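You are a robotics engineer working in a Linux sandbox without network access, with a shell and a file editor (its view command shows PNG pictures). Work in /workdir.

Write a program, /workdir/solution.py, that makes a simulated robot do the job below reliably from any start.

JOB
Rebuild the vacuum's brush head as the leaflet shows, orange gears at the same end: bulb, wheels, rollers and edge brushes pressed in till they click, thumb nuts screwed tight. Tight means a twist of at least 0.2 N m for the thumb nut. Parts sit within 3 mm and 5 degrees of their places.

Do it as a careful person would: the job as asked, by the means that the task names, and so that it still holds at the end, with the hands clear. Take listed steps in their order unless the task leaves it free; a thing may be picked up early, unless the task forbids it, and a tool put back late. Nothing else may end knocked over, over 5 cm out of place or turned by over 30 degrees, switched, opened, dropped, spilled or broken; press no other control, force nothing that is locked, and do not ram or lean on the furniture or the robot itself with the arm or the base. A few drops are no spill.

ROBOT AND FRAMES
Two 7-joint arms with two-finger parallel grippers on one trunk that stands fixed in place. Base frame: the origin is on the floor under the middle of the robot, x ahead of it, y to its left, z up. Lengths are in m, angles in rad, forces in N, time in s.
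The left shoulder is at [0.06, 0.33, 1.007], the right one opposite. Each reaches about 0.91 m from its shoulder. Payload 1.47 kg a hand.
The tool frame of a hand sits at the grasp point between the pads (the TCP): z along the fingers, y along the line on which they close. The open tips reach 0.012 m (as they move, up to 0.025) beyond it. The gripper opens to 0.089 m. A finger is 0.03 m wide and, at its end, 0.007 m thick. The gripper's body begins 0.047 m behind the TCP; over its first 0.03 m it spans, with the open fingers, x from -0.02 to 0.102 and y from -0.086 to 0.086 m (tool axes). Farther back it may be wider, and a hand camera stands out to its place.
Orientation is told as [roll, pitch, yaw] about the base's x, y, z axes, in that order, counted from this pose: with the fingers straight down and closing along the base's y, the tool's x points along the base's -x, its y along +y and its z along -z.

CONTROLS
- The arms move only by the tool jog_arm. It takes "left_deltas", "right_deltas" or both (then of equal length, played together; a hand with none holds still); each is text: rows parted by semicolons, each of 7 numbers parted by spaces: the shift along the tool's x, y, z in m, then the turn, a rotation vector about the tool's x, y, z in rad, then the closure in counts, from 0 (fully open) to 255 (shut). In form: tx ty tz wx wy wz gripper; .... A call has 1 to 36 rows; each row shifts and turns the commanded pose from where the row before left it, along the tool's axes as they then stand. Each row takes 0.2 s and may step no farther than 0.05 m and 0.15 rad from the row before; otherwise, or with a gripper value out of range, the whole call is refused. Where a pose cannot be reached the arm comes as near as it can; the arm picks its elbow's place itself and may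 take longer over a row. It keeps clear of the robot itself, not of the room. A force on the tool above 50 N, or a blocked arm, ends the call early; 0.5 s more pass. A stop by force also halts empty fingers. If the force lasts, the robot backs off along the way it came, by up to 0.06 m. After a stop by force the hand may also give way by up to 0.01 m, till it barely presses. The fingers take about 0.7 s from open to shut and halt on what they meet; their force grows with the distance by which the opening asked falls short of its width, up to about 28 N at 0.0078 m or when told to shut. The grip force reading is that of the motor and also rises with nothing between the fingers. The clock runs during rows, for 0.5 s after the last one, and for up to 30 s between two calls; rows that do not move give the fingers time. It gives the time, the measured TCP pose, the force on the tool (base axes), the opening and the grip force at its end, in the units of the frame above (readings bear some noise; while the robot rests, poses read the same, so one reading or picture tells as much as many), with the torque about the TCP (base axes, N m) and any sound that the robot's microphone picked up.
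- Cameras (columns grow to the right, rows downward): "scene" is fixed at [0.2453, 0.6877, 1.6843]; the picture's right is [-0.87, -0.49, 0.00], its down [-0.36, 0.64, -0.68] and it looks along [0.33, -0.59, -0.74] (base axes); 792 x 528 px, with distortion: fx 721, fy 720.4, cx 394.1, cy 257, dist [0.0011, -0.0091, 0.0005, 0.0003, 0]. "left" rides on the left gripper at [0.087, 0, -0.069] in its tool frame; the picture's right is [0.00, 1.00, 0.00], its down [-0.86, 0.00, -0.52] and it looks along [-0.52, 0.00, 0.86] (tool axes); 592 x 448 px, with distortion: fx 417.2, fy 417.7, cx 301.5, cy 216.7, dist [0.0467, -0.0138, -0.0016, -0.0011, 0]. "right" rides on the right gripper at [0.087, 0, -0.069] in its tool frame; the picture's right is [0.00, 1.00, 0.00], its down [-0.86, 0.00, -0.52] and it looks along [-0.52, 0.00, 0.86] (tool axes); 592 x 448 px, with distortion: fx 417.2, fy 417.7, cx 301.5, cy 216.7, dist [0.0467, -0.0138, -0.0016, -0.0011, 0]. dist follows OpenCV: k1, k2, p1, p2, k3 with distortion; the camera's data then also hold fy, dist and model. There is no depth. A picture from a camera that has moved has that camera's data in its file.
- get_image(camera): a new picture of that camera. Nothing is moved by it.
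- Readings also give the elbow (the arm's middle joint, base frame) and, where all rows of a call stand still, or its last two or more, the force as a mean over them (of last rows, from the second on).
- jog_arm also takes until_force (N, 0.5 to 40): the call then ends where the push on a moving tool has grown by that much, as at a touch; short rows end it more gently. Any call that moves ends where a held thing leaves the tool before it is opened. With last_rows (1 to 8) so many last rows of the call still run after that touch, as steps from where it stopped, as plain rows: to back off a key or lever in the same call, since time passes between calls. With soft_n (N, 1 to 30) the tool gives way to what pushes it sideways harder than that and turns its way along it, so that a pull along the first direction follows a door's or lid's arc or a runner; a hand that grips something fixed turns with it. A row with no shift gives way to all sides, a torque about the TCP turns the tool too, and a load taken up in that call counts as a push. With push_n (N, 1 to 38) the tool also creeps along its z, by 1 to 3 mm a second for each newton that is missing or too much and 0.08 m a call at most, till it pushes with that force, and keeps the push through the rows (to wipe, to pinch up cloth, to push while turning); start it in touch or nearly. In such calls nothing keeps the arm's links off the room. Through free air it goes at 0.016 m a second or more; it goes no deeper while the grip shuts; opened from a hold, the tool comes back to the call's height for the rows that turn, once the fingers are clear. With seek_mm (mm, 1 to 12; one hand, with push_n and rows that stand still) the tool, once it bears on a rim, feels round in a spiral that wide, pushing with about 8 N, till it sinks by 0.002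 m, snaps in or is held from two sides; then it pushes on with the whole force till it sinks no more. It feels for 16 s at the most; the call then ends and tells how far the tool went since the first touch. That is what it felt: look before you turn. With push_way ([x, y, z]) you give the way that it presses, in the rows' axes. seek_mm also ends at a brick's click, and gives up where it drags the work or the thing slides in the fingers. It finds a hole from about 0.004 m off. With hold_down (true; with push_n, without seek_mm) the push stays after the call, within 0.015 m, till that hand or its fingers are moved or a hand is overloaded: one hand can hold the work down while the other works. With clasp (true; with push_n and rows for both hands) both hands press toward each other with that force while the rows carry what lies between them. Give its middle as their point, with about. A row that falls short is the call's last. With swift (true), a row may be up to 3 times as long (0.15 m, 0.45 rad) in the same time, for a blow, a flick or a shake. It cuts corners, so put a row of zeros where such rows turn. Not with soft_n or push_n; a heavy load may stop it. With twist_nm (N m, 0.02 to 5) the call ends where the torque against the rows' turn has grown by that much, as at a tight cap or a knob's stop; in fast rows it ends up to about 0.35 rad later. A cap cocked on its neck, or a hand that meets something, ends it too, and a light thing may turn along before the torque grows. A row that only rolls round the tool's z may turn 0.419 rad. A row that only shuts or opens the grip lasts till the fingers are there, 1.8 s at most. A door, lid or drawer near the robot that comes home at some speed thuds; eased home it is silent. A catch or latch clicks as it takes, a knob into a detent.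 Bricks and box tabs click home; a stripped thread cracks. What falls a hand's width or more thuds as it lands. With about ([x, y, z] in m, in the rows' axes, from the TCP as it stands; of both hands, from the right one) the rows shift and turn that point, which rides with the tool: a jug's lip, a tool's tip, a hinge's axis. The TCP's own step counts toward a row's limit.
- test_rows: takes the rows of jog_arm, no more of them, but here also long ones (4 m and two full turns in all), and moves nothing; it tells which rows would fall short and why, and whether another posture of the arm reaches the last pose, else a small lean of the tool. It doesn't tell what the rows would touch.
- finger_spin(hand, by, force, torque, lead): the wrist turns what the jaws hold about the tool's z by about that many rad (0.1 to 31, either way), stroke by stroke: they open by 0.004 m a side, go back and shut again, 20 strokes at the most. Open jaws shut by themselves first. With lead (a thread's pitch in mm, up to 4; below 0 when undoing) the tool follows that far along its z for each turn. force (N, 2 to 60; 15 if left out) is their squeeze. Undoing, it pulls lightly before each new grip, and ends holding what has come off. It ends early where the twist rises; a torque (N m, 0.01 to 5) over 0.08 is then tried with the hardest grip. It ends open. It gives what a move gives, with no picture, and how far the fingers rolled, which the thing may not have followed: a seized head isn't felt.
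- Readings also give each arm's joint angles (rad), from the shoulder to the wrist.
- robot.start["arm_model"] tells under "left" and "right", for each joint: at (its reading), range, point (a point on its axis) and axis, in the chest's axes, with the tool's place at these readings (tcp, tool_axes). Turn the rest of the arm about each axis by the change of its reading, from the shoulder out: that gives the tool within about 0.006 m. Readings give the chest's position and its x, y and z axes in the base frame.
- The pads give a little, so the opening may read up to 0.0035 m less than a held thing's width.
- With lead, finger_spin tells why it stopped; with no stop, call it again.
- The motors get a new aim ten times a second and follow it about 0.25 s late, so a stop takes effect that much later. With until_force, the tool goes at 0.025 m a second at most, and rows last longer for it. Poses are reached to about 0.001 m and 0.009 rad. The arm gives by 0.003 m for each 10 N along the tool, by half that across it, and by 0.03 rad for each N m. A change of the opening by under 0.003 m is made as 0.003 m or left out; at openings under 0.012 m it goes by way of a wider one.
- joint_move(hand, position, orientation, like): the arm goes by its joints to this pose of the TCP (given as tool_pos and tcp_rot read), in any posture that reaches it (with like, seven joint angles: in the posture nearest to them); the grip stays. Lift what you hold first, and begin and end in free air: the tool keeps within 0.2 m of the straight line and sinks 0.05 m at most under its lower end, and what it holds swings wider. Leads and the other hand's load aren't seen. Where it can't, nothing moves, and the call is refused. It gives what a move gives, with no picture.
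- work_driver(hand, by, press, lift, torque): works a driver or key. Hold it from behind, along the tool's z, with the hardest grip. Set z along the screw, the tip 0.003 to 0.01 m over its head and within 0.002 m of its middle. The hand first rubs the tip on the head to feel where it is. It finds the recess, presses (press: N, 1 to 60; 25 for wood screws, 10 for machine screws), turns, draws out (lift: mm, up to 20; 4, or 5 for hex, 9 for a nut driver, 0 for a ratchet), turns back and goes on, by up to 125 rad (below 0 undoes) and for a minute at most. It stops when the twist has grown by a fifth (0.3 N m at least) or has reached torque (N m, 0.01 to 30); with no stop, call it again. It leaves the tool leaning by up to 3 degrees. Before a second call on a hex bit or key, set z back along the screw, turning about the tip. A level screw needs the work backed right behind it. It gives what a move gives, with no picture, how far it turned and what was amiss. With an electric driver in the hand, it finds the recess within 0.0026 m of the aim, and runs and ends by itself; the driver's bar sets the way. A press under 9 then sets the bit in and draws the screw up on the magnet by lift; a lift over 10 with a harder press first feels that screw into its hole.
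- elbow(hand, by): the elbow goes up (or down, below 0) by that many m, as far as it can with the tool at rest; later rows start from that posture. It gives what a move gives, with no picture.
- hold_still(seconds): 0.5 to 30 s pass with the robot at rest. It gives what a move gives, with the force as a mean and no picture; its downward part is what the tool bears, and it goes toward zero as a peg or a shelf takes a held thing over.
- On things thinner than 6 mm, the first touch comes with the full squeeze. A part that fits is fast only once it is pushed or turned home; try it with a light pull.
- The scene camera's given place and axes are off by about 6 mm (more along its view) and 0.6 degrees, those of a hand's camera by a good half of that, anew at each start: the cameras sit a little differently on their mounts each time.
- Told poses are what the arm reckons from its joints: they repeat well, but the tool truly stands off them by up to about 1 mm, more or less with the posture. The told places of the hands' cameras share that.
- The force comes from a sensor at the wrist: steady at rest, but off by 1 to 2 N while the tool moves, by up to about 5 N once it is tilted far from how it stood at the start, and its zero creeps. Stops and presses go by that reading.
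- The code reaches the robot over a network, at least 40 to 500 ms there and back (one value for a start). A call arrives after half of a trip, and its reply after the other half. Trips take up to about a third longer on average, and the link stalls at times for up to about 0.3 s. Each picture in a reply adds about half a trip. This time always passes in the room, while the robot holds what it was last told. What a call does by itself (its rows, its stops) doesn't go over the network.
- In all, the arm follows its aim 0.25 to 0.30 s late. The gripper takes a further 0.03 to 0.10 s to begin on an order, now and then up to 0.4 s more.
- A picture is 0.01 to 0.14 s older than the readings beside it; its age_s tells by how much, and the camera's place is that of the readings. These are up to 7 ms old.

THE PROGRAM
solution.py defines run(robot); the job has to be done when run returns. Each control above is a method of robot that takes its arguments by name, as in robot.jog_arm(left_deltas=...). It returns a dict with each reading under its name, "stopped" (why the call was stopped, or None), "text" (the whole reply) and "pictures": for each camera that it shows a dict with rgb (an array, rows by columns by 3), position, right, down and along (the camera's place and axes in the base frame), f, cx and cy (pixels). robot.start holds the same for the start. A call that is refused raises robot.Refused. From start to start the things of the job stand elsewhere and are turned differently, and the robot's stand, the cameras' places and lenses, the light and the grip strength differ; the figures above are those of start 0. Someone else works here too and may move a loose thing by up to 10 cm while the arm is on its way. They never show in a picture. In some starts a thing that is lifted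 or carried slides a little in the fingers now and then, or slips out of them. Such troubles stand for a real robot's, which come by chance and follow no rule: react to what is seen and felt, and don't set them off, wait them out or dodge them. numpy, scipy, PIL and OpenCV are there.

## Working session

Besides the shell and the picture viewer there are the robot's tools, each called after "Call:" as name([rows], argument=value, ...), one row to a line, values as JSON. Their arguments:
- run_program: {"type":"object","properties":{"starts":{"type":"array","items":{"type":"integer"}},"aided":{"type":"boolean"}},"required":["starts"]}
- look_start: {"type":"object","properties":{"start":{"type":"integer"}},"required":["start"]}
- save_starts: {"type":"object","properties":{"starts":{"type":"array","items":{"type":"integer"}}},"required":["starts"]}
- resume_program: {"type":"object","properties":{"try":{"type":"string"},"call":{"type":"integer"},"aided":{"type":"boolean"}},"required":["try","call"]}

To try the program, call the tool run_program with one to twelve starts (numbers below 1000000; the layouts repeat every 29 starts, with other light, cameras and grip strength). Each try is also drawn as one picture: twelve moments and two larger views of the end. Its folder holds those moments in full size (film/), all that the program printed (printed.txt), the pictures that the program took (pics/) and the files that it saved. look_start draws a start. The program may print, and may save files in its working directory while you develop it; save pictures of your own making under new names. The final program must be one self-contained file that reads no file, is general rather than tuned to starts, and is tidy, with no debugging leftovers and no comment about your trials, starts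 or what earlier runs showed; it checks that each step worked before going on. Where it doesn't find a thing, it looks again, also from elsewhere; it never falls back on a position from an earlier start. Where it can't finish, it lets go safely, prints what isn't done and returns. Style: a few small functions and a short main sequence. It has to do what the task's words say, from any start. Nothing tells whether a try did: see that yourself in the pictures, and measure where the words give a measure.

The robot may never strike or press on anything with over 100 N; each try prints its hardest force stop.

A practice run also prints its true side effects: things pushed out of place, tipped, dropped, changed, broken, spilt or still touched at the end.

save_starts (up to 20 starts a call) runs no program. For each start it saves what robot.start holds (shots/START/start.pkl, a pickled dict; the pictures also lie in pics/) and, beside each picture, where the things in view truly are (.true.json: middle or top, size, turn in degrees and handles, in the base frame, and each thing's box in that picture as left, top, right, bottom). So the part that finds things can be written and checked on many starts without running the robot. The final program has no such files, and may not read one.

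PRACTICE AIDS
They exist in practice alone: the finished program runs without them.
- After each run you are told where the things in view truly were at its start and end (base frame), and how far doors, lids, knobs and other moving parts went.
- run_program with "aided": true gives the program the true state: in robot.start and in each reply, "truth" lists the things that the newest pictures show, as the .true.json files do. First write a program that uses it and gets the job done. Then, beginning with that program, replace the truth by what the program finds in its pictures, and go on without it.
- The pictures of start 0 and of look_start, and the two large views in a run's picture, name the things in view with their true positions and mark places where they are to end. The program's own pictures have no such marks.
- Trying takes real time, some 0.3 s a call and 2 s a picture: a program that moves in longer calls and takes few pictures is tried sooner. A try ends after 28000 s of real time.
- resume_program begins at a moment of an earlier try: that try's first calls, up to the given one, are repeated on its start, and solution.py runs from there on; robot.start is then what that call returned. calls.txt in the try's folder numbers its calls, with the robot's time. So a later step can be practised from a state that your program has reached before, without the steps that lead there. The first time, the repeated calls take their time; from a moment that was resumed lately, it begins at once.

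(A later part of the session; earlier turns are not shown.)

```bash
cd /workdir; cat src/c_view.py src/d_arm.py
```

```text
# ---------------------------------------------------------------- pictures and model fitting

MOUNT = np.array([[0, -0.856, -0.517, 0.0867],       # a hand's camera in its tool frame
                  [1, 0, 0, 0],
                  [0, -0.517, 0.856, -0.0692],
                  [0, 0, 0, 1.0]])


def tip_reach(opening):
    """How far the finger tips stand beyond the TCP."""
    return np.interp(opening, [0, 0.02, 0.04, 0.06, 0.075, 0.089], [0.025, 0.0249, 0.0237, 0.0209, 0.0173, 0.012])


@functools.cache
def hand_shape(opening_mm, grown=0):
    """The fingers, the gripper with its camera and the wrist, in the tool frame."""
    inner, tip = opening_mm / 2 - grown, tip_reach(opening_mm * MM) / MM + grown
    sections = [(10, 7, 0, 3), (13, 7, 3, 6), (15.5, 7, 6, 38), (12, 14, 9.5, 38), (16, 17, 38, 80), (9, 30, 50, 58), (9, 50, 58, 80)]
    fingers = mirrored(lambda s: [solid for wide, thick, start, end in sections for solid in
                                  box(wide + grown, (s * inner, s * (inner + thick + 2 * grown)), (tip - end, tip - start))])
    body = box((-20, 50), max(60, inner + 42), (-77, -47)) + box((50, 102), 50, (-95, -47)) + rod(Z, (-250, -77), 48)
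    return Shape(fingers) if grown else Shape(fingers + body, pitch=3)


class View:
    """A picture with its camera's lens and pose, and the hand that is in the way."""

    def __init__(self, picture, mount, tool, opening):
        self.focal = np.array([picture["f"], picture.get("fy", picture["f"])])
        self.centre = np.array([picture["cx"], picture["cy"]])
        self.dist = np.array(picture.get("dist", np.zeros(5)), float)
        self.mount, self.tool, self.fingers = mount, tool, hand_shape(round(opening / MM), grown=1)
        tones = np.log(cv2.GaussianBlur(picture["rgb"].astype(np.float32), (0, 0), 0.8) + 12)
        grey = tones.mean(2, keepdims=True)
        self.tones = np.dstack([grey, cv2.GaussianBlur(tones - grey, (0, 0), 0.7) * 1.3])
        dx, dy = (cv2.Sobel(self.tones, cv2.CV_32F, *order, scale=1 / 8) for order in ((1, 0), (0, 1)))
        strength = (dx * dx + dy * dy).sum(2, keepdims=True) + 0.04 ** 2
        self.grain = np.dstack([(dx * dx - dy * dy).sum(2), 2 * (dx * dy).sum(2)]) / strength
        self.hues, self.gates = (tones - tones[..., 1:2])[..., ::2], {}

    def gate(self, thing):
        """Where the picture has a thing's colour, or is right next to it (0 to 1)."""
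        if thing.name not in self.gates:
            hue = np.float32(HUES[thing.name])
            off = np.linalg.norm(self.hues - hue, axis=2) / (0.13 + 0.2 * np.linalg.norm(hue))
            fringe = 2 + int((0.004 if thing.name == "edge brush" else 0.001) / self.pixel_size(thing.pose[:3, 3]))
            self.gates[thing.name] = cv2.dilate((2 - off).clip(0, 1), np.ones((2 * fringe + 1,) * 2))
        return self.gates[thing.name]

    @property
    def camera(self):
        return self.tool @ self.mount.local

    def pixels(self, points):
        x, y, z = carry(inv(self.camera), points).T
        x, y = (np.array([x, y]) / np.maximum(z, 1e-3)).clip(-1.2, 1.2)
        (k1, k2, p1, p2, k3), r = self.dist, x * x + y * y
        radial = 1 + r * (k1 + r * (k2 + r * k3))
        return self.centre + self.focal * np.c_[x * radial + 2 * p1 * x * y + p2 * (r + 2 * x * x),
                                                y * radial + 2 * p2 * x * y + p1 * (r + 2 * y * y)]

    def pixel_size(self, point):
        return np.linalg.norm(point - self.camera[:3, 3], axis=-1) / self.focal[0]

    def outline(self, thing, scene, spacing=3, framed=True):
        """Points so many pixels apart on what is in sight of a thing's outline (in its own frame), with their normals in the picture."""
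        pose = thing.pose
        lines = thing.shape.outline((inv(pose) @ self.camera)[:3, 3])
        lines = lines[np.arange(0, len(lines), max(spacing * self.pixel_size(pose[:3, 3]) / thing.shape.pitch, 1)).astype(int)]
        points = carry(pose, lines[:, :3])
        pixels = self.pixels(points)
        way = self.pixels(carry(pose, lines[:, :3] + lines[:, 3:] * MM)) - pixels
        keep = np.linalg.norm(way, axis=1) * self.pixel_size(points) > 0.3 * MM
        screens = [(other.shape, other.pose) for other in scene]
        if framed:
            keep &= ((pixels > 4) & (pixels < np.array(self.tones.shape[1::-1]) - 5)).all(1)
            screens.append((self.fingers, self.tool))
        for shape, place in screens:
            back = inv(place)
            keep[keep] = ~shape.hides(carry(back, points[keep]), (back @ self.camera)[:3, 3])
        return lines[keep, :3], unit(way[keep, ::-1] * [1, -1])

    def shows_gear(self, roll):
        """How orange the picture is where the brush roll's gear should be (0 to 1)."""
        eye = (inv(roll.pose) @ self.camera)[:3, 3]
        points = [np.array([x * MM, 0, 0]) + 0.017 * unit(eye * [0, 1, 1]) for x in (101, 103, 105)]
        red, blue = sample(self.hues, self.pixels(carry(roll.pose, points))[None])[0].mean(0)
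        return np.clip((red - blue - 1) / 0.4, 0, 1)

    def blot_out(self, things):
        """Disregard the edges that these things account for."""
        clear = np.ones(self.grain.shape[:2], np.uint8)
        for _, thing, points, _ in traces([self], things, things):
            for pixel in np.rint(self.pixels(carry(thing.pose, points))).astype(int).tolist():
                cv2.circle(clear, pixel, 3, 0, -1)
        self.grain *= clear[..., None]

    def edge_field(self, things, grid, cell):
        """For eight directions, how much the picture shows an edge of these things' colours at each point of a grid."""
        gate = np.max([self.gate(thing) for thing in things], axis=0)[..., None]
        grain = cv2.GaussianBlur(self.grain * gate, (0, 0), max(0.5 * cell / self.pixel_size(grid.mean((0, 1, 2))), 0.5))
        grain = np.array([sample(grain, self.pixels(layer.reshape(-1, 3)).reshape(*layer.shape[:2], 2)) for layer in grid])
        return np.array([np.rint(grain @ np.float32([40 * np.cos(way), 40 * np.sin(way)])) for way in np.arange(8) * np.pi / 4], np.int16)

    def nearest_edges(self, thing, pixels, normals, reach):
        """The offset to the likeliest edge along each normal, and how clear that edge is (0 to 1)."""
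        offsets = np.arange(-reach - 0.5, reach + 0.6, 0.5)

        def tones(out, aside):
            return sample(self.tones, (pixels + aside * normals[:, ::-1] * [1, -1])[:, None] + (offsets + out)[:, None] * normals[:, None])

        contrast = np.linalg.norm(sum(tones(0.7, aside) - tones(-0.7, aside) for aside in (-1.5, 0, 1.5)), axis=2) / 4.2
        before, middle, after = contrast[:, :-2], contrast[:, 1:-1], contrast[:, 2:]
        clear = (middle >= before) * (middle > after) * middle ** 2 / (middle ** 2 + 0.05 ** 2)
        clear *= sample(self.gate(thing), pixels[:, None] + offsets[1:-1, None] * normals[:, None])
        best = np.arange(len(pixels)), (clear * np.exp(-(offsets[1:-1] / reach) ** 2)).argmax(1)
        bend = np.maximum(2 * middle - before - after, 1e-9)[best]
        return offsets[1:-1][best[1]] + (0.25 * (after - before)[best] / bend).clip(-0.5, 0.5), clear[best]


def sample(image, pixels):
    return cv2.remap(image, pixels.astype(np.float32), None, cv2.INTER_LINEAR)


def doubled(normals):
    """Directions at twice the angle, so that opposite ones are alike; a view's grain is told in this way."""
    return np.c_[normals[:, 0] ** 2 - normals[:, 1] ** 2, 2 * normals[:, 0] * normals[:, 1]]


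def traces(views, shown, scene, **options):
    found = [(view, thing, *view.outline(thing, scene, **options)) for view in views for thing in shown]
    return [trace for trace in found if len(trace[2])]


def support(view, shown, scene, strict=True):
    """How well a picture's edges bear out the outlines of these things: near 0 by chance, 1 at best.

    If strict, the direction in which they do so least counts most, so that one long edge is not enough.
    """
    found, sought = np.zeros((2, 2)), 2.5 * np.eye(2)
    for _, thing, points, normals in traces([view], shown, scene):
        pixels = view.pixels(carry(thing.pose, points))[None]
        votes = (sample(view.grain, pixels)[0] * doubled(normals)).sum(1) * sample(view.gate(thing), pixels)[0]
        found, sought = found + normals.T * votes @ normals, sought + normals.T @ normals
    return np.sort(np.linalg.eigvals(np.linalg.solve(sought, found)).real) @ [0.7, 0.3] if strict else found.trace() / sought.trace()


def fit(views, shown, scene, free, reaches=(4, 3, 2.5, 2, 2)):
    """Move the free frames till the shown things' outlines lie on the pictures' edges.

    free tells for each frame how far it may be off (in mm and degrees, along the axes of what it rides on).
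    """
    stiffness = np.concatenate([np.array(slack) * np.repeat([MM, np.pi / 180], 3) + 1e-6 for slack in free.values()]) ** -2
    moved, outlines = np.zeros(len(stiffness)), traces(views, shown, scene)
    for reach in reaches:
        normal_matrix, pull = np.diag(stiffness), -stiffness * moved
        for view, thing, points, normals in outlines:
            points, camera = carry(thing.pose, points), view.camera
            offsets, clear = view.nearest_edges(thing, view.pixels(points), normals, reach)
            local = carry(inv(camera), points)
            push = np.c_[normals, -(normals * local[:, :2]).sum(1) / local[:, 2]] * view.focal[0] / local[:, 2:] @ camera[:3, :3].T
            slopes = []
            for frame in free:
                sign, axes, pose = (-1, view.tool, camera) if frame is view.mount else (thing.rides_on(frame), frame.ground, frame.pose)
                slopes += [sign * push @ axes[:3, :3], sign * np.cross(points - pose[:3, 3], push) @ axes[:3, :3]]
            slopes, weights = np.hstack(slopes), 0.3 * clear / (1 + (offsets / (0.35 * reach)) ** 2) ** 2
            normal_matrix += slopes.T @ (slopes * weights[:, None])
            pull += slopes.T @ (weights * offsets)
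        step = np.linalg.solve(normal_matrix, pull)
        moved += step
        for frame, part in zip(free, step.reshape(-1, 6)):
            frame.local = nudge(frame.local, part)


def search(views, frame, shown, poses, reach, cell, count, allowed=None):
    """The likeliest poses of a frame: each of these is slid through a grid of cells, by up to reach along the base's axes."""
    origin, start, outlines = poses[0][:3, 3], frame.local, []
    radius = max(np.linalg.norm((thing.pose - frame.pose)[:3, 3]) + thing.shape.radius for thing in shown)
    for pose in poses:
        frame.put(pose, frame.base)
        found = traces(views, shown, shown, spacing=radius / 11 / views[0].pixel_size(origin), framed=max(reach) < 0.03)
        outlines.append(np.vstack([np.zeros((0, 5))] + [
            np.c_[np.full(len(points), views.index(view)), np.rint(np.arctan2(*normals.T[::-1]) * 8 / np.pi) % 8,
                  np.rint((carry(thing.pose, points) - origin) / cell)[:, ::-1]] for view, thing, points, normals in found]).astype(int))
    frame.local, slide = start, np.ceil(np.array(reach[::-1]) / cell).astype(int)
    low, high = (pick(np.vstack(outlines)[:, 2:], axis=0, initial=0) for pick in (np.min, np.max))

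    def cells(first, last):
        return origin + cell * (np.indices(last - first + 1).transpose(1, 2, 3, 0) + first)[..., ::-1]

    fields = [view.edge_field(shown, cells(low - slide, high + slide), cell) for view in views]
    places, (deep, wide, long), barred, peaks = cells(-slide, slide), 2 * slide + 1, -5000, []
    blank = np.zeros((deep, wide, long), np.int16)
    if allowed:
        blank[~allowed(places.reshape(-1, 3)).reshape(blank.shape)] = barred
    for pose, outline in zip(poses, outlines):
        score = blank.copy()
        if allowed:
            score[places[:, 0, 0, 2] + (outline[:, 2].min(initial=0) + 1) * cell < TABLE] = barred
        for view, way, k, j, i in (outline - [0, 0, *low]).tolist():
            score += fields[view][way, k:k + deep, j:j + wide, i:i + long]
        for _ in range(3):
            peak = np.unravel_index(score.argmax(), score.shape)
            peaks.append((score[peak] / (len(outline) + 10), shift(*places[peak] - origin) @ pose))
            score[tuple(slice(max(index - 2, 0), index + 3) for index in peak)] = barred
    return varied(*map(np.array, zip(*peaks)), count, 1.5 * cell, radius)


def varied(scores, poses, count, least, radius):
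    """So many well-scoring poses that are not much alike, and rather not all in one place."""
    chosen = []
    while len(chosen) < count and scores.max() > -1000:
        chosen.append(poses[scores.argmax()])
        distances = np.linalg.norm((poses - chosen[-1])[:, :3, 3], axis=1)
        angles = np.linalg.norm((poses - chosen[-1])[:, :3, :3], axis=(1, 2)) / 2 ** 0.5
        scores = np.where(distances + 0.5 * radius * angles < least, -np.inf, scores * np.where(distances < radius, 0.88, 1))
    return chosen


def swept(pose, sweep, step):
    """A pose turned about the vertical by up to sweep either way, in steps."""
    return [nudge(pose, np.eye(6)[5] * angle) for angle in np.linspace(-sweep, sweep, 2 * int(sweep / step + 0.99) + 1)]


def glide(view, thing, shown, span, sweep, cell, count):
    """The likeliest poses of a thing that may have slid on the level by span, and turned by sweep."""
    return search([view], thing, shown, swept(thing.pose, sweep, 1.5 * cell / thing.shape.radius), (span, span, 0), cell, count)


# ---------------------------------------------------------------- arms

HOVER = TABLE + 0.145        # at this height of the TCP, a held part clears everything on the table


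def hand_pose(point, yaw, lean=(0, 0)):
    """A hand turned by yaw (at pi its camera is on the far side), then leant by a level rotation vector."""
    return shift(*point) @ turn(*lean) @ turn(z=yaw) @ DOWN


def lean_of(pose):
    axis = np.cross([0, 0, -1.0], pose[:3, 2])
    return unit(axis)[:2] * np.arctan2(np.linalg.norm(axis), -pose[2, 2])


class Arm(Frame):
    """One arm with its gripper and camera; as a frame, it is the measured tool pose."""

    def __init__(self, robot, side):
        super().__init__()
        self.robot, self.side, self.sign = robot, side, 1 if side == "left" else -1
        model, chest = robot.start["arm_model"][side], np.array(robot.start["chest position"])
        self.zero, self.limits = np.array(model["at"]), np.array(model["range"])
        self.pivots, self.axes = np.array(model["point"]) + chest, unit(np.array(model["axis"], float))
        self.zero_tool = shift(*(chest + model["tcp"])) @ turn(*Rotation.from_matrix(np.array(model["tool_axes"]).T).as_rotvec())
        self.shoulder = chest + [0.06, self.sign * 0.33, 0]
        self.mount = Frame(local=MOUNT)
        self.home = hand_pose([0.42, self.sign * 0.42, TABLE + 0.23], np.pi)
        self.closure = self.clicks = 0
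        self.note(robot.start)
        self.aim = self.pose

    def note(self, reply):
        self.reply = reply
        self.clicks += "snap" in reply.get("heard", "")
        self.local = shift(*self.read("tool_pos")) @ turn(*Rotation.from_euler("xyz", self.read("tcp_rot")).as_rotvec()) @ DOWN

    def read(self, name):
        return self.reply[f"{self.side}_{name}"]

    def holds(self, width):
        return max(width - 0.005, 0.001) < self.read("gripper_width") < width + 0.004

    def bearing(self, pose):
        return np.arctan2(*(pose[:3, 3] - self.shoulder)[1::-1])

    def heading(self, pose):
        """The hand's yaw, counted so that the wrist's stop is never crossed between two headings."""
        yaw = yaw_of(turn(*-lean_of(pose)) @ pose @ DOWN)
        return self.bearing(pose) + (yaw - self.bearing(pose)) % (2 * np.pi)

    def posture(self, pose):
        """The joint angles for a pose with the elbow up, or None where it is not within easy reach."""
        bearing = self.bearing(pose)
        angles = np.array([-self.sign * bearing, 0.6, 0, 1.5, 0, 0.9, self.sign * (self.heading(pose) - bearing - np.pi)])
        for _ in range(20):
            link, axes, pivots = np.eye(4), [], []
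            for axis, pivot, angle in zip(self.axes, self.pivots, angles - self.zero):
                axes.append(link[:3, :3] @ axis)
                pivots.append(carry(link, pivot))
                link = link @ shift(*pivot) @ turn(*axis * angle) @ shift(*-pivot)
            tool = link @ self.zero_tool
            miss = np.r_[(pose - tool)[:3, 3], steps(pose @ inv(tool))[3:], -angles[2]]
            if np.abs(miss).max() < 1e-3:
                within = (angles > self.limits[:, 0] + 0.1).all() and (angles < self.limits[:, 1] - 0.1).all()
                return angles if within and angles[3] > 0.62 and abs(angles[6]) < 2.8 else None
            slopes = np.vstack([np.cross(axes, tool[:3, 3] - pivots).T, np.transpose(axes), np.eye(7)[2]])
            step = np.linalg.solve(slopes.T @ slopes + 1e-4 * np.eye(7), slopes.T @ miss)
            angles += step / max(1, 2 * np.abs(step).max())
        return None

    def reaches(self, *poses):
        return all(self.posture(pose) is not None for pose in poses)

    def settle(self, pose):
        """Go through free air to a pose, taking the elbow-up posture."""
        try:
            self.note(self.robot.joint_move(hand=self.side, position=pose[:3, 3].tolist(), like=self.posture(pose).tolist(),
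                                            orientation=Rotation.from_matrix((pose @ DOWN)[:3, :3]).as_euler("xyz").tolist()))
            self.aim = self.pose if self.reply["stopped"] else pose
        except self.robot.Refused:
            self.move(pose)

    def between(self, start, goal, pace):
        a, b = (np.r_[pose[:3, 3], self.heading(pose), lean_of(pose)] for pose in (start, goal))
        size = max(np.linalg.norm((b - a)[:3]) / pace, (abs(b[3] - a[3]) + np.linalg.norm((b - a)[4:])) / 0.14)
        return [hand_pose(c[:3], c[3], c[4:]) for c in np.linspace(a, b, int(size + 1.999))[1:]]

    def jog(self, path, **options):
        rows = ";".join(" ".join(f"{x:.6f}" for x in steps(inv(a) @ b)) + f" {self.closure}" for a, b in zip(path, path[1:]))
        self.note(self.robot.jog_arm(**{f"{self.side}_deltas": rows}, **options))
        self.aim = self.pose
        return not self.reply["stopped"] and not any("out of reach" in key for key in self.reply)

    def move(self, *goals, pace=0.045, opening=None, **options):
        """Go through these poses; tells whether the last one was reached without a stop."""
        if opening is not None:
            self.closure = round(255 * np.clip(1 - opening / 0.089, 0, 1))
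        path = [self.aim]
        for goal in goals:
            path += self.between(path[-1], goal, pace)
        path += path * (len(path) == 1)
        if not all(self.jog(path[first:first + 37], **options) for first in range(0, len(path) - 1, 36)):
            return False
        if (apart(path[-1], self.pose) < [0.002, 0.02]).all():      # so small a miss is mostly chance
            self.aim = nudge(path[-1], 0.35 * np.r_[(self.pose - path[-1])[:3, 3], steps(self.pose @ inv(path[-1]))[3:]])
        return True

    def push(self, newtons, *path, **options):
        """Bear down with that force, on the way through these poses and for a moment at the last."""
        path = [self.pose, *path]
        self.jog(path + path[-1:] * 4, push_n=newtons, push_way=(self.pose[:3, :3].T @ [0, 0, -1]).tolist(), **options)

    def ease(self):
        """Take the strain out of the arm after a push."""
        self.push(2, soft_n=1)

    def rise(self, by, pace=0.045):
        return self.move(raised(self.pose, by), pace=pace)

    def travel(self, goal, opening=None):
        """Go up, across and down to a pose; gently, if something is held."""
        path = [raised(pose, max(HOVER - pose[2, 3], 0)) for pose in (self.pose, goal)]
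        free = self.move(*path, goal, opening=opening, pace=0.03 if self.closure == 255 else 0.045)
        if free and apart(self.pose, goal)[0] > 0.003:
            self.move(goal)
        if apart(self.pose, goal)[0] > 0.01:
            raise Trouble(f"the {self.side} arm was stopped on its way: {self.reply['stopped']}")

    def park(self):
        """Go aside; what is held stays over the table."""
        home = shift(x=0.18 * (self.closure == 255)) @ self.home
        if apart(self.aim, home)[0] > 0.01:
            if self.pose[2, 2] < -0.4:
                self.travel(home)
            if abs(self.read("joint angles")[2]) > 0.25 or self.pose[2, 2] > -0.9:
                self.settle(home)

    def look(self):
        picture = self.robot.get_image(camera=self.side)["pictures"][self.side]
        return View(picture, self.mount, self.pose, self.read("gripper_width"))
```

```bash
cd /workdir; cat src/e_bench.py src/f_drag.py
```

```text
# ---------------------------------------------------------------- finding things

def levelled(pose):
    """A pose set flat on the table."""
    return shift(*pose[:2, 3], TABLE) @ turn(z=yaw_of(pose))


def ground_of(frame):
    """The shell, tray or loose thing that a frame rides on."""
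    while frame.base.base is not None:
        frame = frame.base
    return frame


def viewpoint(target, distance, yaw, lean=(0, 0)):
    """The hand pose from which the camera has the target in the free part of its picture."""
    pose = hand_pose([0, 0, 0], yaw, lean)
    return shift(*target - carry(pose @ MOUNT, unit(np.array([0, -0.1, 1])) * distance)) @ pose


def attitudes(part, step):
    """The ways, about a step apart, in which a part may lean or lie, save those in which it would stand tall.

    The plate is too wide to turn over as it falls.
    """
    alike, kept = part.alike[:, :3, :3], []
    for roll, pitch in itertools.product(np.arange(0, 2 * np.pi, step), np.linspace(-np.pi / 2, np.pi / 2, 2 * int(np.pi / 2 / step) + 3)):
        pose = turn(y=pitch) @ turn(x=roll)
        up = pose[2, :3]
        possible = np.ptp(part.shape.skin @ up) < 0.095 and (up[2] > 0 or part.name != "sole plate")
        if possible and all((alike @ up @ other[2, :3]).max() < np.cos(0.7 * step) for other in kept):
            kept.append(pose)
    return kept


class Bench:
    """The arms, and what is known of the things on the table."""

    def __init__(self, robot):
        self.arms = Arm(robot, "left"), Arm(robot, "right")
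        self.table = Frame(local=shift(z=TABLE))
        self.shell = Thing("shell", SHELL, self.table)
        self.trays = Thing("drive tray", DRIVE_TRAY, self.table), Thing("sole tray", SOLE_TRAY, self.table)
        self.parts = parts_in_order(self.shell, *self.trays)
        self.plate = next(part for part in self.parts if part.name == "sole plate")
        self.known, self.edge = [], None

    def fixtures(self, thing):
        """A thing with the parts that are held fast on it."""
        fast = [part for part in self.parts if not part.loose and thing in (part.base, part.base.base) and part is not thing]
        return [thing] + [each for part in fast for each in self.fixtures(part)]

    def others(self, thing):
        return [other for other in self.known if not other.rides_on(thing)]

    def free_arms(self):
        return [arm for arm in self.arms if not any(part.base is arm for part in self.parts)]

    def take_turn(self, arm):
        """Get the other arm out of the way of this one."""
        for other in self.arms:
            if other is not arm:
                other.park()

    def floor_at(self, part):
        """What a loose part would lie on where it is, and how far above that one's origin."""
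        floors = [(tray, 0.0123 if part is self.plate else 0.004) for tray in self.trays] + [(self.shell, 0.0042), (self.plate, 0.003)]
        return [(self.table, 0), *[(base, height) for base, height in floors if base is not part and base in self.known
                                   and (np.abs(inv(base.pose) @ part.pose)[:2, 3] < base.shape.high[:2]).all()]][-1]

    def bed(self, thing, eye):
        """Move a loose part along the line of sight from that pose, till it lies on what is under it."""
        for _ in range(3 * thing.loose):
            base, height = self.floor_at(thing)
            sight = (thing.pose - eye)[:3, 3]
            over = carry(inv(base.pose) @ thing.pose, thing.shape.skin)[:, 2].min() - height
            thing.put(shift(*sight * -over / sight[2]) @ thing.pose, base)

    def vacant(self, points):
        """Which of the points lie outside all known parts."""
        free = np.ones(len(points), bool)
        for part in set(self.parts) & set(self.known):
            local = carry(inv(part.pose), points)
            near = part.shape.near(local, 0.003)
            free[near] &= part.shape.distance(local[near]) > 0.003
        return free

    def has_room(self, thing):
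        """Whether a part, where it is thought to be, stays out of the other parts."""
        parts = [other for other in self.others(thing) if other in self.parts and not thing.rides_on(other)]
        return thing not in self.parts or (gap(thing.shape, thing.pose, parts, -0.004) > -0.004 and all(
            other.shape.distance(carry(inv(other.pose), [thing.pose[:3, 3]])) > 0.001 for other in parts))

    def match(self, view, thing, starts, span, sweep):
        """Put a thing where it best fits a picture, near one of these poses; tell the support."""
        shown, results = self.fixtures(thing), [(0, thing.pose, thing.base)]
        scene, cell = list({*self.known, *shown}), np.clip(min(span, thing.shape.radius) / 25, 0.0015, 0.006)
        for start in starts:
            thing.put(start, thing.base)
            self.bed(thing, raised(start, 1))
            count = 3 if span < 0.03 else 5 if cell > 0.003 else 12
            for pose in [thing.pose] * (span < 0.03) + glide(view, thing, shown, span, sweep, cell, count):
                thing.put(pose, thing.base)
                self.bed(thing, view.camera)
                if span > 0.03 and self.has_room(thing):
                    thing.put(glide(view, thing, shown, 1.4 * cell, min(sweep, 0.06), 0.0015, 1)[0], thing.base)
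                if self.has_room(thing):
                    fit([view], shown, scene, {thing: (3, 3, 0.4, 0.5, 0.5, 2) if thing in self.parts else (3, 3, 1, 0.15, 0.15, 2)})
                    results.append((support(view, shown, scene), thing.pose, thing.base))
        score, pose, base = best(results)
        thing.put(pose, base)
        return score

    def sees(self, view, thing, starts, span, sweep, least):
        """Whether a thing is matched with that much support; if not, its pose stays as it was."""
        before = thing.pose, thing.base
        if self.match(view, thing, starts, span, sweep) > least:
            thing.put(min((thing.pose @ same for same in thing.turns), key=lambda pose: apart(pose, before[0])[1]), thing.base)
            return True
        thing.put(*before)
        return False

    def spot(self, view, thing, point, span):
        """Search a picture round a point for a thing, lying or standing in any turn."""
        rests = [shift(*point[:2], TABLE) @ rest for rest in thing.rests]
        return self.sees(view, thing, rests, span, 0 if thing.name == "thumb nut" else np.pi, thing.sure)

    def overview(self, arm, y):
        self.take_turn(arm)
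        arm.travel(hand_pose([0.62, y, TABLE + 0.43], np.pi, (0, -0.58)), opening=0.089)
        return arm.look()

    def find(self, thing, views=()):
        """Search the whole table for a thing: in the given overviews, then in new ones."""
        last = thing.pose[1, 3]
        stands = sorted([(arm, arm.sign * y) for arm in self.free_arms() for y in (0.05, 0.25, 0.45)], key=lambda stand: abs(stand[1] - last))
        for view in itertools.chain(views, (self.overview(*stand) for stand in stands)):
            if self.spot(view, thing, (0.68, view.camera[1, 3]), 0.25):
                self.known = [other for other in self.known if other not in self.fixtures(thing)] + self.fixtures(thing)
                return
        raise Trouble(f"the {thing.name} is nowhere to be seen")

    def follow(self, view, thing):
        """Correct the pose of the shell or a tray from a picture that should show it; tell whether it did."""
        return (self.sees(view, thing, [levelled(thing.pose)], 0.012, 0.06, 0.8 * thing.sure)
                or self.spot(view, thing, thing.pose[:2, 3], 0.13))

    def confirm(self, view, part):
        """Whether a picture shows a part about where it is thought to be; if so, its pose is corrected."""
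        start, results = part.pose, []
        for pose in [start] + glide(view, part, [part], 0.012, 0.03, 0.0015, 3):
            part.put(pose, part.base)
            fit([view], [part], self.known, {part: (2, 2, 0.4, 0.5, 0.5, 2)})
            results.append((support(view, [part], self.known, strict=False) - 25 * apart(part.pose, start)[0], part.pose))
        score, pose = best(results)
        part.put(pose if score > 0.27 else start, part.base)
        return score > 0.27

    def locate(self, view, part):
        """Correct a resting part's pose from a picture that should show it."""
        ground, before = ground_of(part), part.pose
        if ground is not part:
            self.follow(view, ground)
        if self.spot(view, part, part.pose[:2, 3], 0.015) if part.loose else self.confirm(view, part):
            return
        if ground is not part:
            self.find(ground)
        if apart(part.pose, before)[0] < 0.01:
            self.lose(part)
            raise Trouble(f"the {part.name} is not where it was")

    def lose(self, part):
        part.put(part.pose, self.table)
        part.loose = False
        self.known.remove(part)

    def try_pose(self, views, part, pose):
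        """Fit a lost part to some views, beginning at that pose; gives the support and the fitted pose."""
        scene = self.known + [part]
        part.put(pose, self.table)
        for _ in range(2):
            fit(views, [part], scene, {part: (3, 3, 3, 6, 6, 6)})
        floor, height = self.floor_at(part)
        sunk = floor.pose[2, 3] + height - part.points[:, 2].min()
        score = np.mean(np.sort([support(view, [part], scene) for view in views])[-2:])
        if part.name == "brush roll":
            score *= 0.6 + 0.6 * max(view.shows_gear(part) for view in views)
        return score * (sunk < 0.005) * self.has_room(part), raised(part.pose, sunk * (sunk > -0.002))

    def close_in(self, views, part, pose, cell):
        """The likeliest pose of a part within a cell or so of this one, in place and in turn."""
        near = [nudge(pose, 0.8 * cell / part.shape.radius * np.r_[0, 0, 0, way]) for way in itertools.product((0, -1, 1), repeat=3)]
        return search(views, part, [part], near, [1.3 * cell] * 3, cell / 2, 1)[0]

    def rummage(self, views, part, point, span):
        """Search some views round a point for a part that may lie anyhow; gives the best support and pose."""
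        cell = np.clip(part.shape.radius / 9, 0.003, 0.012)
        step, results = 2 * cell / part.shape.radius, [(0, shift(*point))]
        for view in views:
            view.blot_out(self.known)
        poses = [pose for attitude in attitudes(part, step) for pose in swept(shift(*point) @ attitude, np.pi, step)[1:]]
        for pose in search(views, part, [part], poses, (span, span, min(span, 0.036)), cell, 16, self.vacant):
            for scale in 0.5 ** np.arange(1 + (cell > 0.005)):
                pose = self.close_in(views, part, pose, scale * cell)
            results.append(self.try_pose(views, part, pose))
        pose = best(results)[1]
        return best(results + [self.try_pose(views, part, pose @ at(x, yaw=yaw)) for x in (-11, -6, 0, 6, 11) for yaw in (0, 180)])

    def hunt(self, part):
        """Search for a lost part: first round where it was, then all over the table; at last a poorer likeness will do."""
        last = part.pose[:2, 3].clip([self.edge + 0.06, -0.55], [0.78, 0.55])
        grid = itertools.product((self.edge + 0.09, 0.78), np.linspace(-0.55, 0.55, 6))
        points = [(*point, TABLE + 0.038) for point in sorted([last, *grid], key=lambda point: np.linalg.norm(point - last))]

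        @functools.cache
        def look(point, distance, span):
            views = list(self.circle(self.arms[int(point[1] < 0)], point, distance))
            return self.rummage(views, part, point, span) if views else (0, None)

        for least, point in itertools.product((0.36, 0.24), points):
            score, pose = look(point, 0.3, 0.12)
            if score > 0.8 * least:
                score, pose = look(tuple(pose[:3, 3]), 0.16 + part.shape.radius, 0.012)
                if score > least:
                    part.put(max(pose @ part.alike, key=lambda pose: pose[2, 2] - abs(pose[2, 1])), self.table)
                    part.put(part.pose, self.floor_at(part)[0])
                    return self.known.append(part)
        raise Trouble(f"the {part.name} is nowhere to be seen")

    def front_edge(self, view):
        """Where the table ends towards the robot: the first sharp, straight change of tone in front of the trays."""
        x, y, _ = view.camera[:3, 3]
        xs = np.arange(min(tray.pose[0, 3] for tray in self.trays) - 0.17, x - 0.25, -0.002)
        strips = [view.pixels([(x, y + aside, TABLE) for aside in np.linspace(-0.15, 0.15, 31)]) for x in xs]
        tones = sample(view.tones, np.array(strips))
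        change = np.median(np.linalg.norm(tones[3:] - tones[:-3], axis=2), axis=1)
        return xs[(change > 0.6 * change.max()).argmax() + 2]

    def survey(self):
        """Find everything, and learn how the cameras sit."""
        for arm in self.arms:
            arm.settle(arm.home)
        left, right = [[self.overview(arm, arm.sign * y) for y in (0.33, 0.05)] for arm in self.arms]
        self.find(self.shell, [left[1], right[1]])
        for arm in self.arms[::-1]:
            if not self.calibrate(arm):
                self.find(self.shell)
                self.calibrate(arm)
        self.find(self.trays[0], left + right)
        self.find(self.trays[1], right + left)
        for part in self.parts:
            if part.loose:
                self.find(part, right)
        self.edge = np.mean([self.front_edge(view) for view in (left[1], right[1])])

    def circle(self, arm, point, distance, swings=(0, -1.3, 1.3), leans=(0, 0, 0)):
        """Views of a point from several sides: the hand is turned by each swing, and leant outward at least that much."""
        self.take_turn(arm)
        bearing = arm.bearing(shift(*point))
        for swing, least in zip(swings, leans):
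            poses = [viewpoint(point, distance, bearing + np.pi + swing, lean * np.array([np.sin(bearing), -np.cos(bearing)]))
                     for lean in np.arange(least, 1, 0.1)]
            for pose in itertools.islice(filter(arm.reaches, poses), 1):
                arm.travel(pose, opening=0.089)
                yield arm.look()

    def calibrate(self, arm):
        """Learn how the camera sits on the hand, from looks at the shell with the hand turned and leant."""
        shell = self.shell
        views = list(self.circle(arm, carry(shell.pose, [0, 0, 0.02]), 0.25, (-1.7, -0.85, 0, 0.85, 1.7), (0, 0.4, 0, 0.4, 0)))

        def matched(view):
            return self.match(view, shell, [levelled(shell.pose)], 0.018, 0.06)

        def merit(mount):
            arm.mount.local = mount
            return matched(views[1]) + matched(views[3])

        arm.mount.local = max((MOUNT @ at(z=out) for out in range(-12, 13, 4)), key=merit)
        for _ in range(2):
            places = [shell.pose[:3, 3] for view in views if matched(view) is not None]
            errors = np.vstack([np.c_[np.eye(3), view.tool[:3, :3]] for view in views] + [np.eye(6)[2]])
            place, offset = np.linalg.lstsq(errors, np.r_[np.concatenate(places), TABLE], rcond=None)[0].reshape(2, 3)
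            arm.mount.local = shift(*-offset) @ arm.mount.local
            shell.put(levelled(shift(*place) @ turn(z=yaw_of(shell.pose))), self.table)
            fit(views, [shell], self.known, {shell: (5, 5, 1, 0.1, 0.1, 3), arm.mount: (5, 5, 5, 1, 1, 1)}, (5, 4, 3, 2.5, 2, 2, 2))
        return min(support(view, [shell], self.known) for view in views) > 0.47

    def clearance(self, pose, opening, things):
        """How near a hand in that pose comes to the table or to these things."""
        shape = hand_shape(round(opening / MM))
        height = carry(pose, shape.skin)[:, 2].min() - TABLE
        return height if height < 0 else min(gap(shape, pose, things), height)


# ---------------------------------------------------------------- sliding the shell and the trays within reach

FACING = -np.pi / 2          # the yaw at which the shell and the trays are worked on


def hold_of(grip, flip=0, tilt=0):
    """The hand's pose in the frame of the part that it grips."""
    closing = (at(yaw=90), turn(), turn(x=np.pi / 2))[grip.axis] @ at(yaw=flip)
    return at(*grip.spot) @ closing @ turn(y=np.radians(tilt)) @ shift(z=grip.tips * MM + tip_reach(grip.width * MM)) @ DOWN


def handles(bench, thing):
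    """Grasps on a thing's walls, in its own frame."""
    x, y = np.array([0.1385, 0.0935] if thing is bench.shell else thing.shape.high[:2] - 0.0015)
    tips = 0.03 if thing is bench.shell else 0.0055
    spots = [(s * x, along * y, 90) for s in (-1, 1) for along in (-0.72, -0.3, 0.2, 0.6)]
    spots += [(along * x, s * y, 0) for s in (-1, 1) for along in (-0.7, -0.35, 0, 0.35, 0.7)]
    grasps = [shift(x, y, tips + tip_reach(0)) @ at(yaw=yaw + flip) @ DOWN for x, y, yaw in spots for flip in (0, 180)]
    if bench.plate.base is thing is bench.shell:
        return [bench.plate.local @ hold_of(bench.plate.grips[0], flip) for flip in (0, 180)]
    return [grasp for grasp in grasps if thing.shape.distance(carry(grasp, [[0, 0, tip_reach(0) - 0.001]])) < 0]


def route(start, *goals):
    """Poses on the table in short steps from start through the goals."""
    poses = [start]
    for goal in goals:
        last = poses[-1]
        way, angle = (goal - last)[:3, 3], wrap(yaw_of(goal) - yaw_of(last))
        count = int(max(np.linalg.norm(way) / 0.03, abs(angle) / 0.25)) + 1
        poses += [nudge(last, np.r_[way, 0, 0, angle] * k / count) for k in range(1, count + 1)]
    return poses


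def best_pull(bench, thing, poses):
    """The arm and handle that take a thing farthest along these poses, and how many of them."""
    pulls = []
    for handle in handles(bench, thing):
        room = bench.clearance(thing.pose @ handle, 0.018, [other for other in bench.known if other is not thing])
        if room > 0.001 and bench.clearance(raised(thing.pose @ handle, 0.003), 0.018, [thing]) > 0.003:
            for arm in bench.free_arms():
                count = len(list(itertools.takewhile(lambda pose: arm.reaches(pose @ handle), poses)))
                if count > 1 and arm.reaches(raised(poses[0] @ handle, 0.11), raised(poses[count - 1] @ handle, 0.11)):
                    lever = abs(np.cross(poses[0][:3, :3] @ handle[:3, 3], unit((poses[count - 1] - poses[0])[:3, 3]))[2])
                    effort = lever + np.linalg.norm((poses[0] @ handle)[:3, 3] - arm.shoulder) + 0.02 * abs(arm.posture(poses[0] @ handle)[6])
                    pulls.append((count - effort, arm, handle, count))
    if not pulls:
        raise Trouble(f"no hand can get hold of the {thing.name}")
    return best(pulls)[1:]


def slide(bench, thing, goal, via=None):
    """Slide the shell or a tray over the table to a pose, holding it by a wall, in as many pulls as it takes."""
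    for _ in range(7):
        distance, angle = apart(thing.pose, goal)
        if distance < 0.012 and angle < 0.09:
            return
        start = levelled(thing.pose)
        poses = route(start, *([via(start)] if via else []), goal)
        arm, handle, count = best_pull(bench, thing, poses)
        bench.take_turn(arm)
        arm.travel(raised(start @ handle, 0.11), opening=0.06)
        if not bench.follow(arm.look(), thing):
            bench.find(thing)
        elif apart(thing.pose, start)[0] < 0.025:
            grasp = levelled(thing.pose) @ handle
            arm.move(raised(grasp, 0.06), raised(grasp, 0.035), opening=0.018)
            if arm.move(grasp, until_force=5):
                arm.move(opening=0)
                arm.move(*[pose @ handle for pose in poses[1:count]], pace=0.016)
                thing.put(arm.pose @ inv(handle), bench.table)
                arm.move(opening=0.018)
            arm.travel(raised(arm.aim, 0.11))
            arm.move(opening=0.06)
            if not bench.follow(arm.look(), thing):
                bench.find(thing)
    raise Trouble(f"the {thing.name} would not slide into place")


def facing(x, y):
    return shift(x, y, TABLE) @ turn(z=FACING)


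def bring_trays(bench, room):
    """Slide the trays within reach, and apart to make room for the shell."""
    (drive, sole), plate = bench.trays, bench.plate
    slide(bench, drive, facing(0.63, max(drive.pose[1, 3], 0.365 + room)))
    slide(bench, sole, facing(min(sole.pose[0, 3], 0.735 - plate.local[1, 3] * (plate.base is sole)), min(sole.pose[1, 3], -0.385 - room)))


def bring_shell(bench, inset, y):
    """Slide the shell to the table's front."""
    goal = facing(bench.edge + inset, y)

    def room_to_turn(start):
        if apart(start, goal)[1] < 0.5:
            return start
        return shift(min(start[0, 3], bench.edge + 0.14), np.clip(start[1, 3], -0.04, 0.04), TABLE) @ turn(z=yaw_of(start))

    slide(bench, bench.shell, goal, room_to_turn)
```

```bash
cd /workdir; sed -n 1,250p src/g_parts.py
```

```text
# ---------------------------------------------------------------- planning a part's move

LOOK = 0.075                 # how far over a grasp or a seat the hand stops to look

SEAT_TILTS = 0, 10, -10, 20, -20, 30, 40, -30, -40
ANY_TILT = sorted(range(-180, 180, 10), key=abs)

# grasp is the hand's pose in the part's frame, placed the part's in the site's; the openings are to take it and to let it go.
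Plan = namedtuple("Plan", "arm grip grasp source site placed openings")
Body = namedtuple("Body", "shape pose")


def in_air(site):
    return site.pose[2, 3] > HOVER


def hands_at(part, site, hold):
    """For each turn that leaves a part the same, how awkward a hold is at a site, and the hand's pose; the handiest first."""
    hands = [(site.pose @ same @ hold, same) for same in part.alike]
    return sorted([(1.2 * np.linalg.norm(lean_of(hand)) + 2 * abs(hand[2, 1]), hand, same) for hand, same in hands
                   if hand[2, 2] < (0.1 if in_air(site) else -0.4)], key=lambda option: option[0])


def best_stance(bench, arm, part, site, hold, width, obstacles=()):
    """The best way for a hand to hold a part at a site: its merit, the part's turn and the opening."""
    stances, outward = [], (site.pose - ground_of(site).pose)[:3, 3] * [1, 1, 0]
    bodies = [Body(part.shape, site.pose), *obstacles, *bench.others(part)]
    for awkward, hand, same in hands_at(part, site, hold):
        if stances and best(stances)[0] > 0.3 - awkward:
            break
        if in_air(site) and hand[2, 2] > -0.9 and hand[:2, 2] @ [0.5, -arm.sign] < 0.4:       # each hand keeps to its own side
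            continue
        for margin in 0.008, 0.004, 0.0025:
            room = bench.clearance(raised(hand, 0.002), width + 2 * margin, bodies)
            if room > 0.001:
                angles = arm.posture(hand)
                if angles is None or not arm.reaches(raised(hand, max(LOOK, HOVER - hand[2, 3]))):
                    break
                cramp = 200 * (0.004 - min(room, margin, 0.004)) - 10 * margin
                strain = 0.05 * abs(angles[6]) + max(0.9 - angles[3], 0) + 3 * max(0.6 - abs(angles[5]), 0)
                stances.append((-awkward - cramp - strain - 1.5 * outward @ hand[:3, 0], same, width + 2 * margin))
                if room > 0.0039:
                    break
    return best(stances)


def holds_between(part, source, site, grips, tilts):
    """The different holds that might serve at both ends of a move, each with the most merit that it can have; the best first."""
    seen, holds = np.zeros((0, 4, 4)), []
    for grip, tilt, flip in itertools.product(grips, tilts, (0, 180)):
        hold = hold_of(grip, flip, tilt)
        if not (np.abs(seen - hold) < 0.001).all((1, 2)).any():
            seen, ends = np.r_[seen, part.alike @ hold], [hands_at(part, end, hold) for end in (source, site)]
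            if all(ends):
                holds.append((-0.3 * (part.grips + [grip]).index(grip) - ends[0][0][0] - ends[1][0][0], grip, hold))
    return sorted(holds, key=lambda hold: -hold[0])


def plan_move(bench, part, source, sites, grips, tilts, arms, obstacles=()):
    """The best way to take a part from a source to one of the sites, if there is any."""
    chosen = -np.inf, None
    for (most, grip, hold), arm in itertools.product(holds_between(part, source, sites[0], grips, tilts) if sites else [], arms):
        if chosen[0] > most + 0.1:
            break
        take = best_stance(bench, arm, part, source, hold, grip.width * MM, obstacles)
        for site in sites if take else []:
            give = best_stance(bench, arm, part, site, hold, grip.width * MM)
            if give:
                merit = take[0] + give[0] - 0.3 * (part.grips + [grip]).index(grip)
                plan = Plan(arm, grip, take[1] @ hold, source, site, give[1] @ inv(take[1]), (take[2], give[2]))
                if merit > chosen[0]:
                    if in_air(site) and not relay(bench, part, plan):
                        break
                    chosen = merit + 0.5 * (site is not part.seat), plan
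    return chosen[1]


def spare_sites(bench, part, attitudes):
    """Free places on the table or a tray, a few for each arm, where a part may be set down in these attitudes."""
    clutter = KDTree(np.vstack([other.points[:, :2] for other in bench.others(part)]))
    ys = [tray.pose[1, 3] for tray in bench.trays]
    grid = np.array(list(itertools.product(np.arange(bench.edge + 0.045, 0.75, 0.01), np.arange(min(ys) - 0.1, max(ys) + 0.1, 0.01))))
    spots, sites = [], []
    for arm in bench.arms:
        far = np.linalg.norm(grid - arm.shoulder[:2], axis=1)
        merits = np.minimum(clutter.query(grid)[0], 0.06) - 0.05 * far - (far > 0.685)
        for spot in grid[np.argsort(-merits)[:(merits > -0.015).sum()]]:
            probe = Frame(local=shift(*spot, TABLE))
            if bench.floor_at(probe)[0] not in (bench.shell, bench.plate) and all(np.linalg.norm(spot - other) > 0.08 for other, *_ in spots):
                spots.append((spot, *bench.floor_at(probe)))
                if len(spots) % 2 == 0:
                    break
    spots.sort(key=lambda spot: np.linalg.norm(spot[0] - part.pose[:2, 3]))
    for (spot, floor, height), attitude in itertools.product(spots, attitudes):
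        pose = shift(*spot, floor.pose[2, 3] + height - carry(attitude, part.shape.skin)[:, 2].min()) @ attitude
        if clutter.query(carry(pose, part.shape.skin)[:, :2])[0].min() > 0.008:
            sites.append(Frame(floor, inv(floor.pose) @ pose, loose=attitude[2, 2] > 0.9))
    return sites


def relay(bench, part, first):
    """How the other hand takes a part that the first one holds out to it, and brings it to its seat."""
    source = Frame(bench.table, first.site.local @ first.placed)
    giver = Body(hand_shape(round(first.grip.width) + 4), source.pose @ first.grasp)
    takers = [arm for arm in bench.arms if arm is not first.arm]
    return plan_move(bench, part, source, [part.seat], part.grips, SEAT_TILTS[:5], takers, [giver])


def next_move(bench, part):
    """Take a part to its seat; or else upright to a free place or to the other hand; or else to lie on a free place."""
    source, yaws = Frame(part.base, part.local), [at(yaw=yaw) for yaw in (0, 45, -45, 90, -90, 135, -135, 180)]
    lying = turn(y=-np.pi / 2) if part.pose[2, 2] < -0.7 else turn(z=np.pi - np.arctan2(*part.pose[1::-1, 2])) @ attitude_of(part.pose)
    meetings = [Frame(bench.table, shift(bench.edge + 0.05, 0, 0.19) @ yaw) for yaw in yaws]

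    def onto(attitudes):
        return plan_move(bench, part, source, spare_sites(bench, part, attitudes), part.grips + part.odd_grips, ANY_TILT, bench.arms)

    return (plan_move(bench, part, source, [part.seat], part.grips, SEAT_TILTS, bench.arms)
            or (onto([yaw @ stand for yaw in yaws for stand in part.stands]) if part.stands
                else plan_move(bench, part, source, meetings, part.odd_grips, ANY_TILT, bench.arms))
            or onto([yaw @ lying for yaw in yaws[:3]]))


# ---------------------------------------------------------------- picking and placing

def vantage(grasp):
    return raised(backed(grasp, LOOK - 0.025), 0.025)


def tease_out(bench, part):
    """Drag a part towards more open floor, with the shut finger tips on top of it."""
    arm, points, others, drags = bench.arms[int(part.pose[1, 3] < 0)], part.points, bench.others(part), []
    clutter = np.vstack([other.points for other in others])
    clutter = KDTree(clutter[clutter[:, 2] > points[:, 2].min() + 0.003, :2])
    top = np.r_[part.pose[:2, 3], points[:, 2].max() + tip_reach(0)]
    for angle, yaw in itertools.product(np.arange(12) * np.pi / 6, np.arange(8) * np.pi / 4):
        way, hand = 0.03 * np.array([np.cos(angle), np.sin(angle), 0]), hand_pose(top, yaw)
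        room = sum(clutter.query((points + share * way)[:, :2])[0].clip(0, 0.02).mean() for share in (0.5, 1))
        drags.append((room + min(bench.clearance(pose, 0, others) for pose in (hand, shift(*way) @ hand)) - 0.1 * way[0], hand, way))
    for _, hand, way in sorted(drags, key=lambda drag: -drag[0]):
        if arm.reaches(raised(hand, LOOK), hand, shift(*way) @ hand):
            bench.take_turn(arm)
            arm.travel(raised(hand, 0.01), opening=0)
            arm.move(raised(hand, -0.025), until_force=3)
            arm.push(4, *arm.between(arm.pose, shift(*way) @ arm.pose, 0.003))
            arm.rise(0.03, pace=0.01)
            break
    bench.lose(part)


def approach(bench, part):
    """Plan a part's move and bring the hand over it, till a picture from there shows it where it was expected."""
    for _ in range(5):
        plan, expected = next_move(bench, part), part.pose
        if not plan:
            tease_out(bench, part)
            raise Trouble(f"no hand can grip the {part.name} where it lies")
        bench.take_turn(plan.arm)
        plan.arm.travel(vantage(expected @ plan.grasp), opening=0.06)
        bench.locate(plan.arm.look(), part)
        if (apart(part.pose, expected) < [0.006, 0.15]).all() and apart(plan.arm.pose, vantage(expected @ plan.grasp))[0] < 0.01:
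            return plan
    raise Trouble(f"the {part.name} is never where it was last seen")


def take_hold(part, plan):
    """Shut the fingers on a part; tell whether they have it."""
    arm, grasp, ideal = plan.arm, part.pose @ plan.grasp, inv(plan.grasp)
    arm.move(backed(grasp, 0.035), opening=plan.openings[0])
    if arm.move(grasp, until_force=5) or apart(arm.pose, grasp)[0] < 0.003:
        arm.move(opening=0)
        if arm.holds(plan.grip.width * MM):
            part.plan, part.base, part.local = plan, arm, shift(*(inv(arm.pose) @ part.pose - ideal)[:3, 3] * [1, 0, 1]) @ ideal
            return True
        arm.move(opening=plan.openings[0])
    arm.move(backed(arm.pose, 0.035), pace=0.006)
    return False


def pick(bench, part):
    if not take_hold(part, approach(bench, part)):
        bench.lose(part)
        raise Trouble(f"the fingers did not get hold of the {part.name}")
    part.base.rise(0.025, pace=0.006)
    feel(part)


def feel(part):
    if not part.base.holds(part.plan.grip.width * MM):
        raise Trouble(f"the {part.name} slipped out of the fingers")


def held_pose(part, lift=0):
    """Where the hand has to be for the part in it to be that far over its site."""
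    return raised(part.plan.site.pose @ part.plan.placed @ inv(part.local), lift)


def height_of(part):
    return (part.pose - part.plan.site.pose)[2, 3]


def hand_over(bench, part):
    """Hold a part out upright, for the other hand to take it from above."""
    first, giver = part.plan, part.base
    second = relay(bench, part, first)
    if not second:
        return lay_aside(bench, part)
    bench.take_turn(giver)
    giver.rise(max(HOVER + 0.05 - giver.pose[2, 3], 0), pace=0.03)
    giver.settle(second.source.pose @ first.grasp)
    second.arm.travel(vantage(part.pose @ second.grasp), opening=second.openings[0])
    giver.move()
    feel(part)
    if not take_hold(part, second):
        raise Trouble(f"the other hand did not get hold of the {part.name}")
    giver.move(opening=first.openings[1])
    giver.move(backed(giver.aim, 0.06), pace=0.01)


def line_up(bench, part):
    """Bring a held part just over its site, by sight."""
    arm, site, ground = part.base, part.plan.site, ground_of(part.plan.site)
    for _ in range(4):
        over = held_pose(part, LOOK)
        if not arm.reaches(over):
            raise Trouble(f"the place for the {part.name} is out of reach")
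        bench.take_turn(arm)
        arm.travel(over)
        feel(part)
        if ground is not site and not bench.follow(arm.look(), ground):
            bench.find(ground)
        elif apart(over, held_pose(part, LOOK))[0] < 0.015:
            break
    entry = next(lift for lift in np.arange(0, 1, 0.002) if gap(part.shape, raised(site.pose, lift), bench.others(part), 0.003) > 0.003)
    arm.move(held_pose(part, entry + 0.004), until_force=6)
    if ground is not site:
        fit([arm.look()], bench.fixtures(ground), bench.known, {ground: (1, 1, 0.3, 0.1, 0.1, 0.4)})
    arm.move(held_pose(part, entry), until_force=6)


def lower(part):
    """Lower a held part straight down till it bears; tell how far over its site it stays."""
    part.base.move(raised(part.base.aim, -height_of(part) - 0.005), pace=0.002, until_force=4)
    feel(part)
    return height_of(part)


def rub(part, reach):
```

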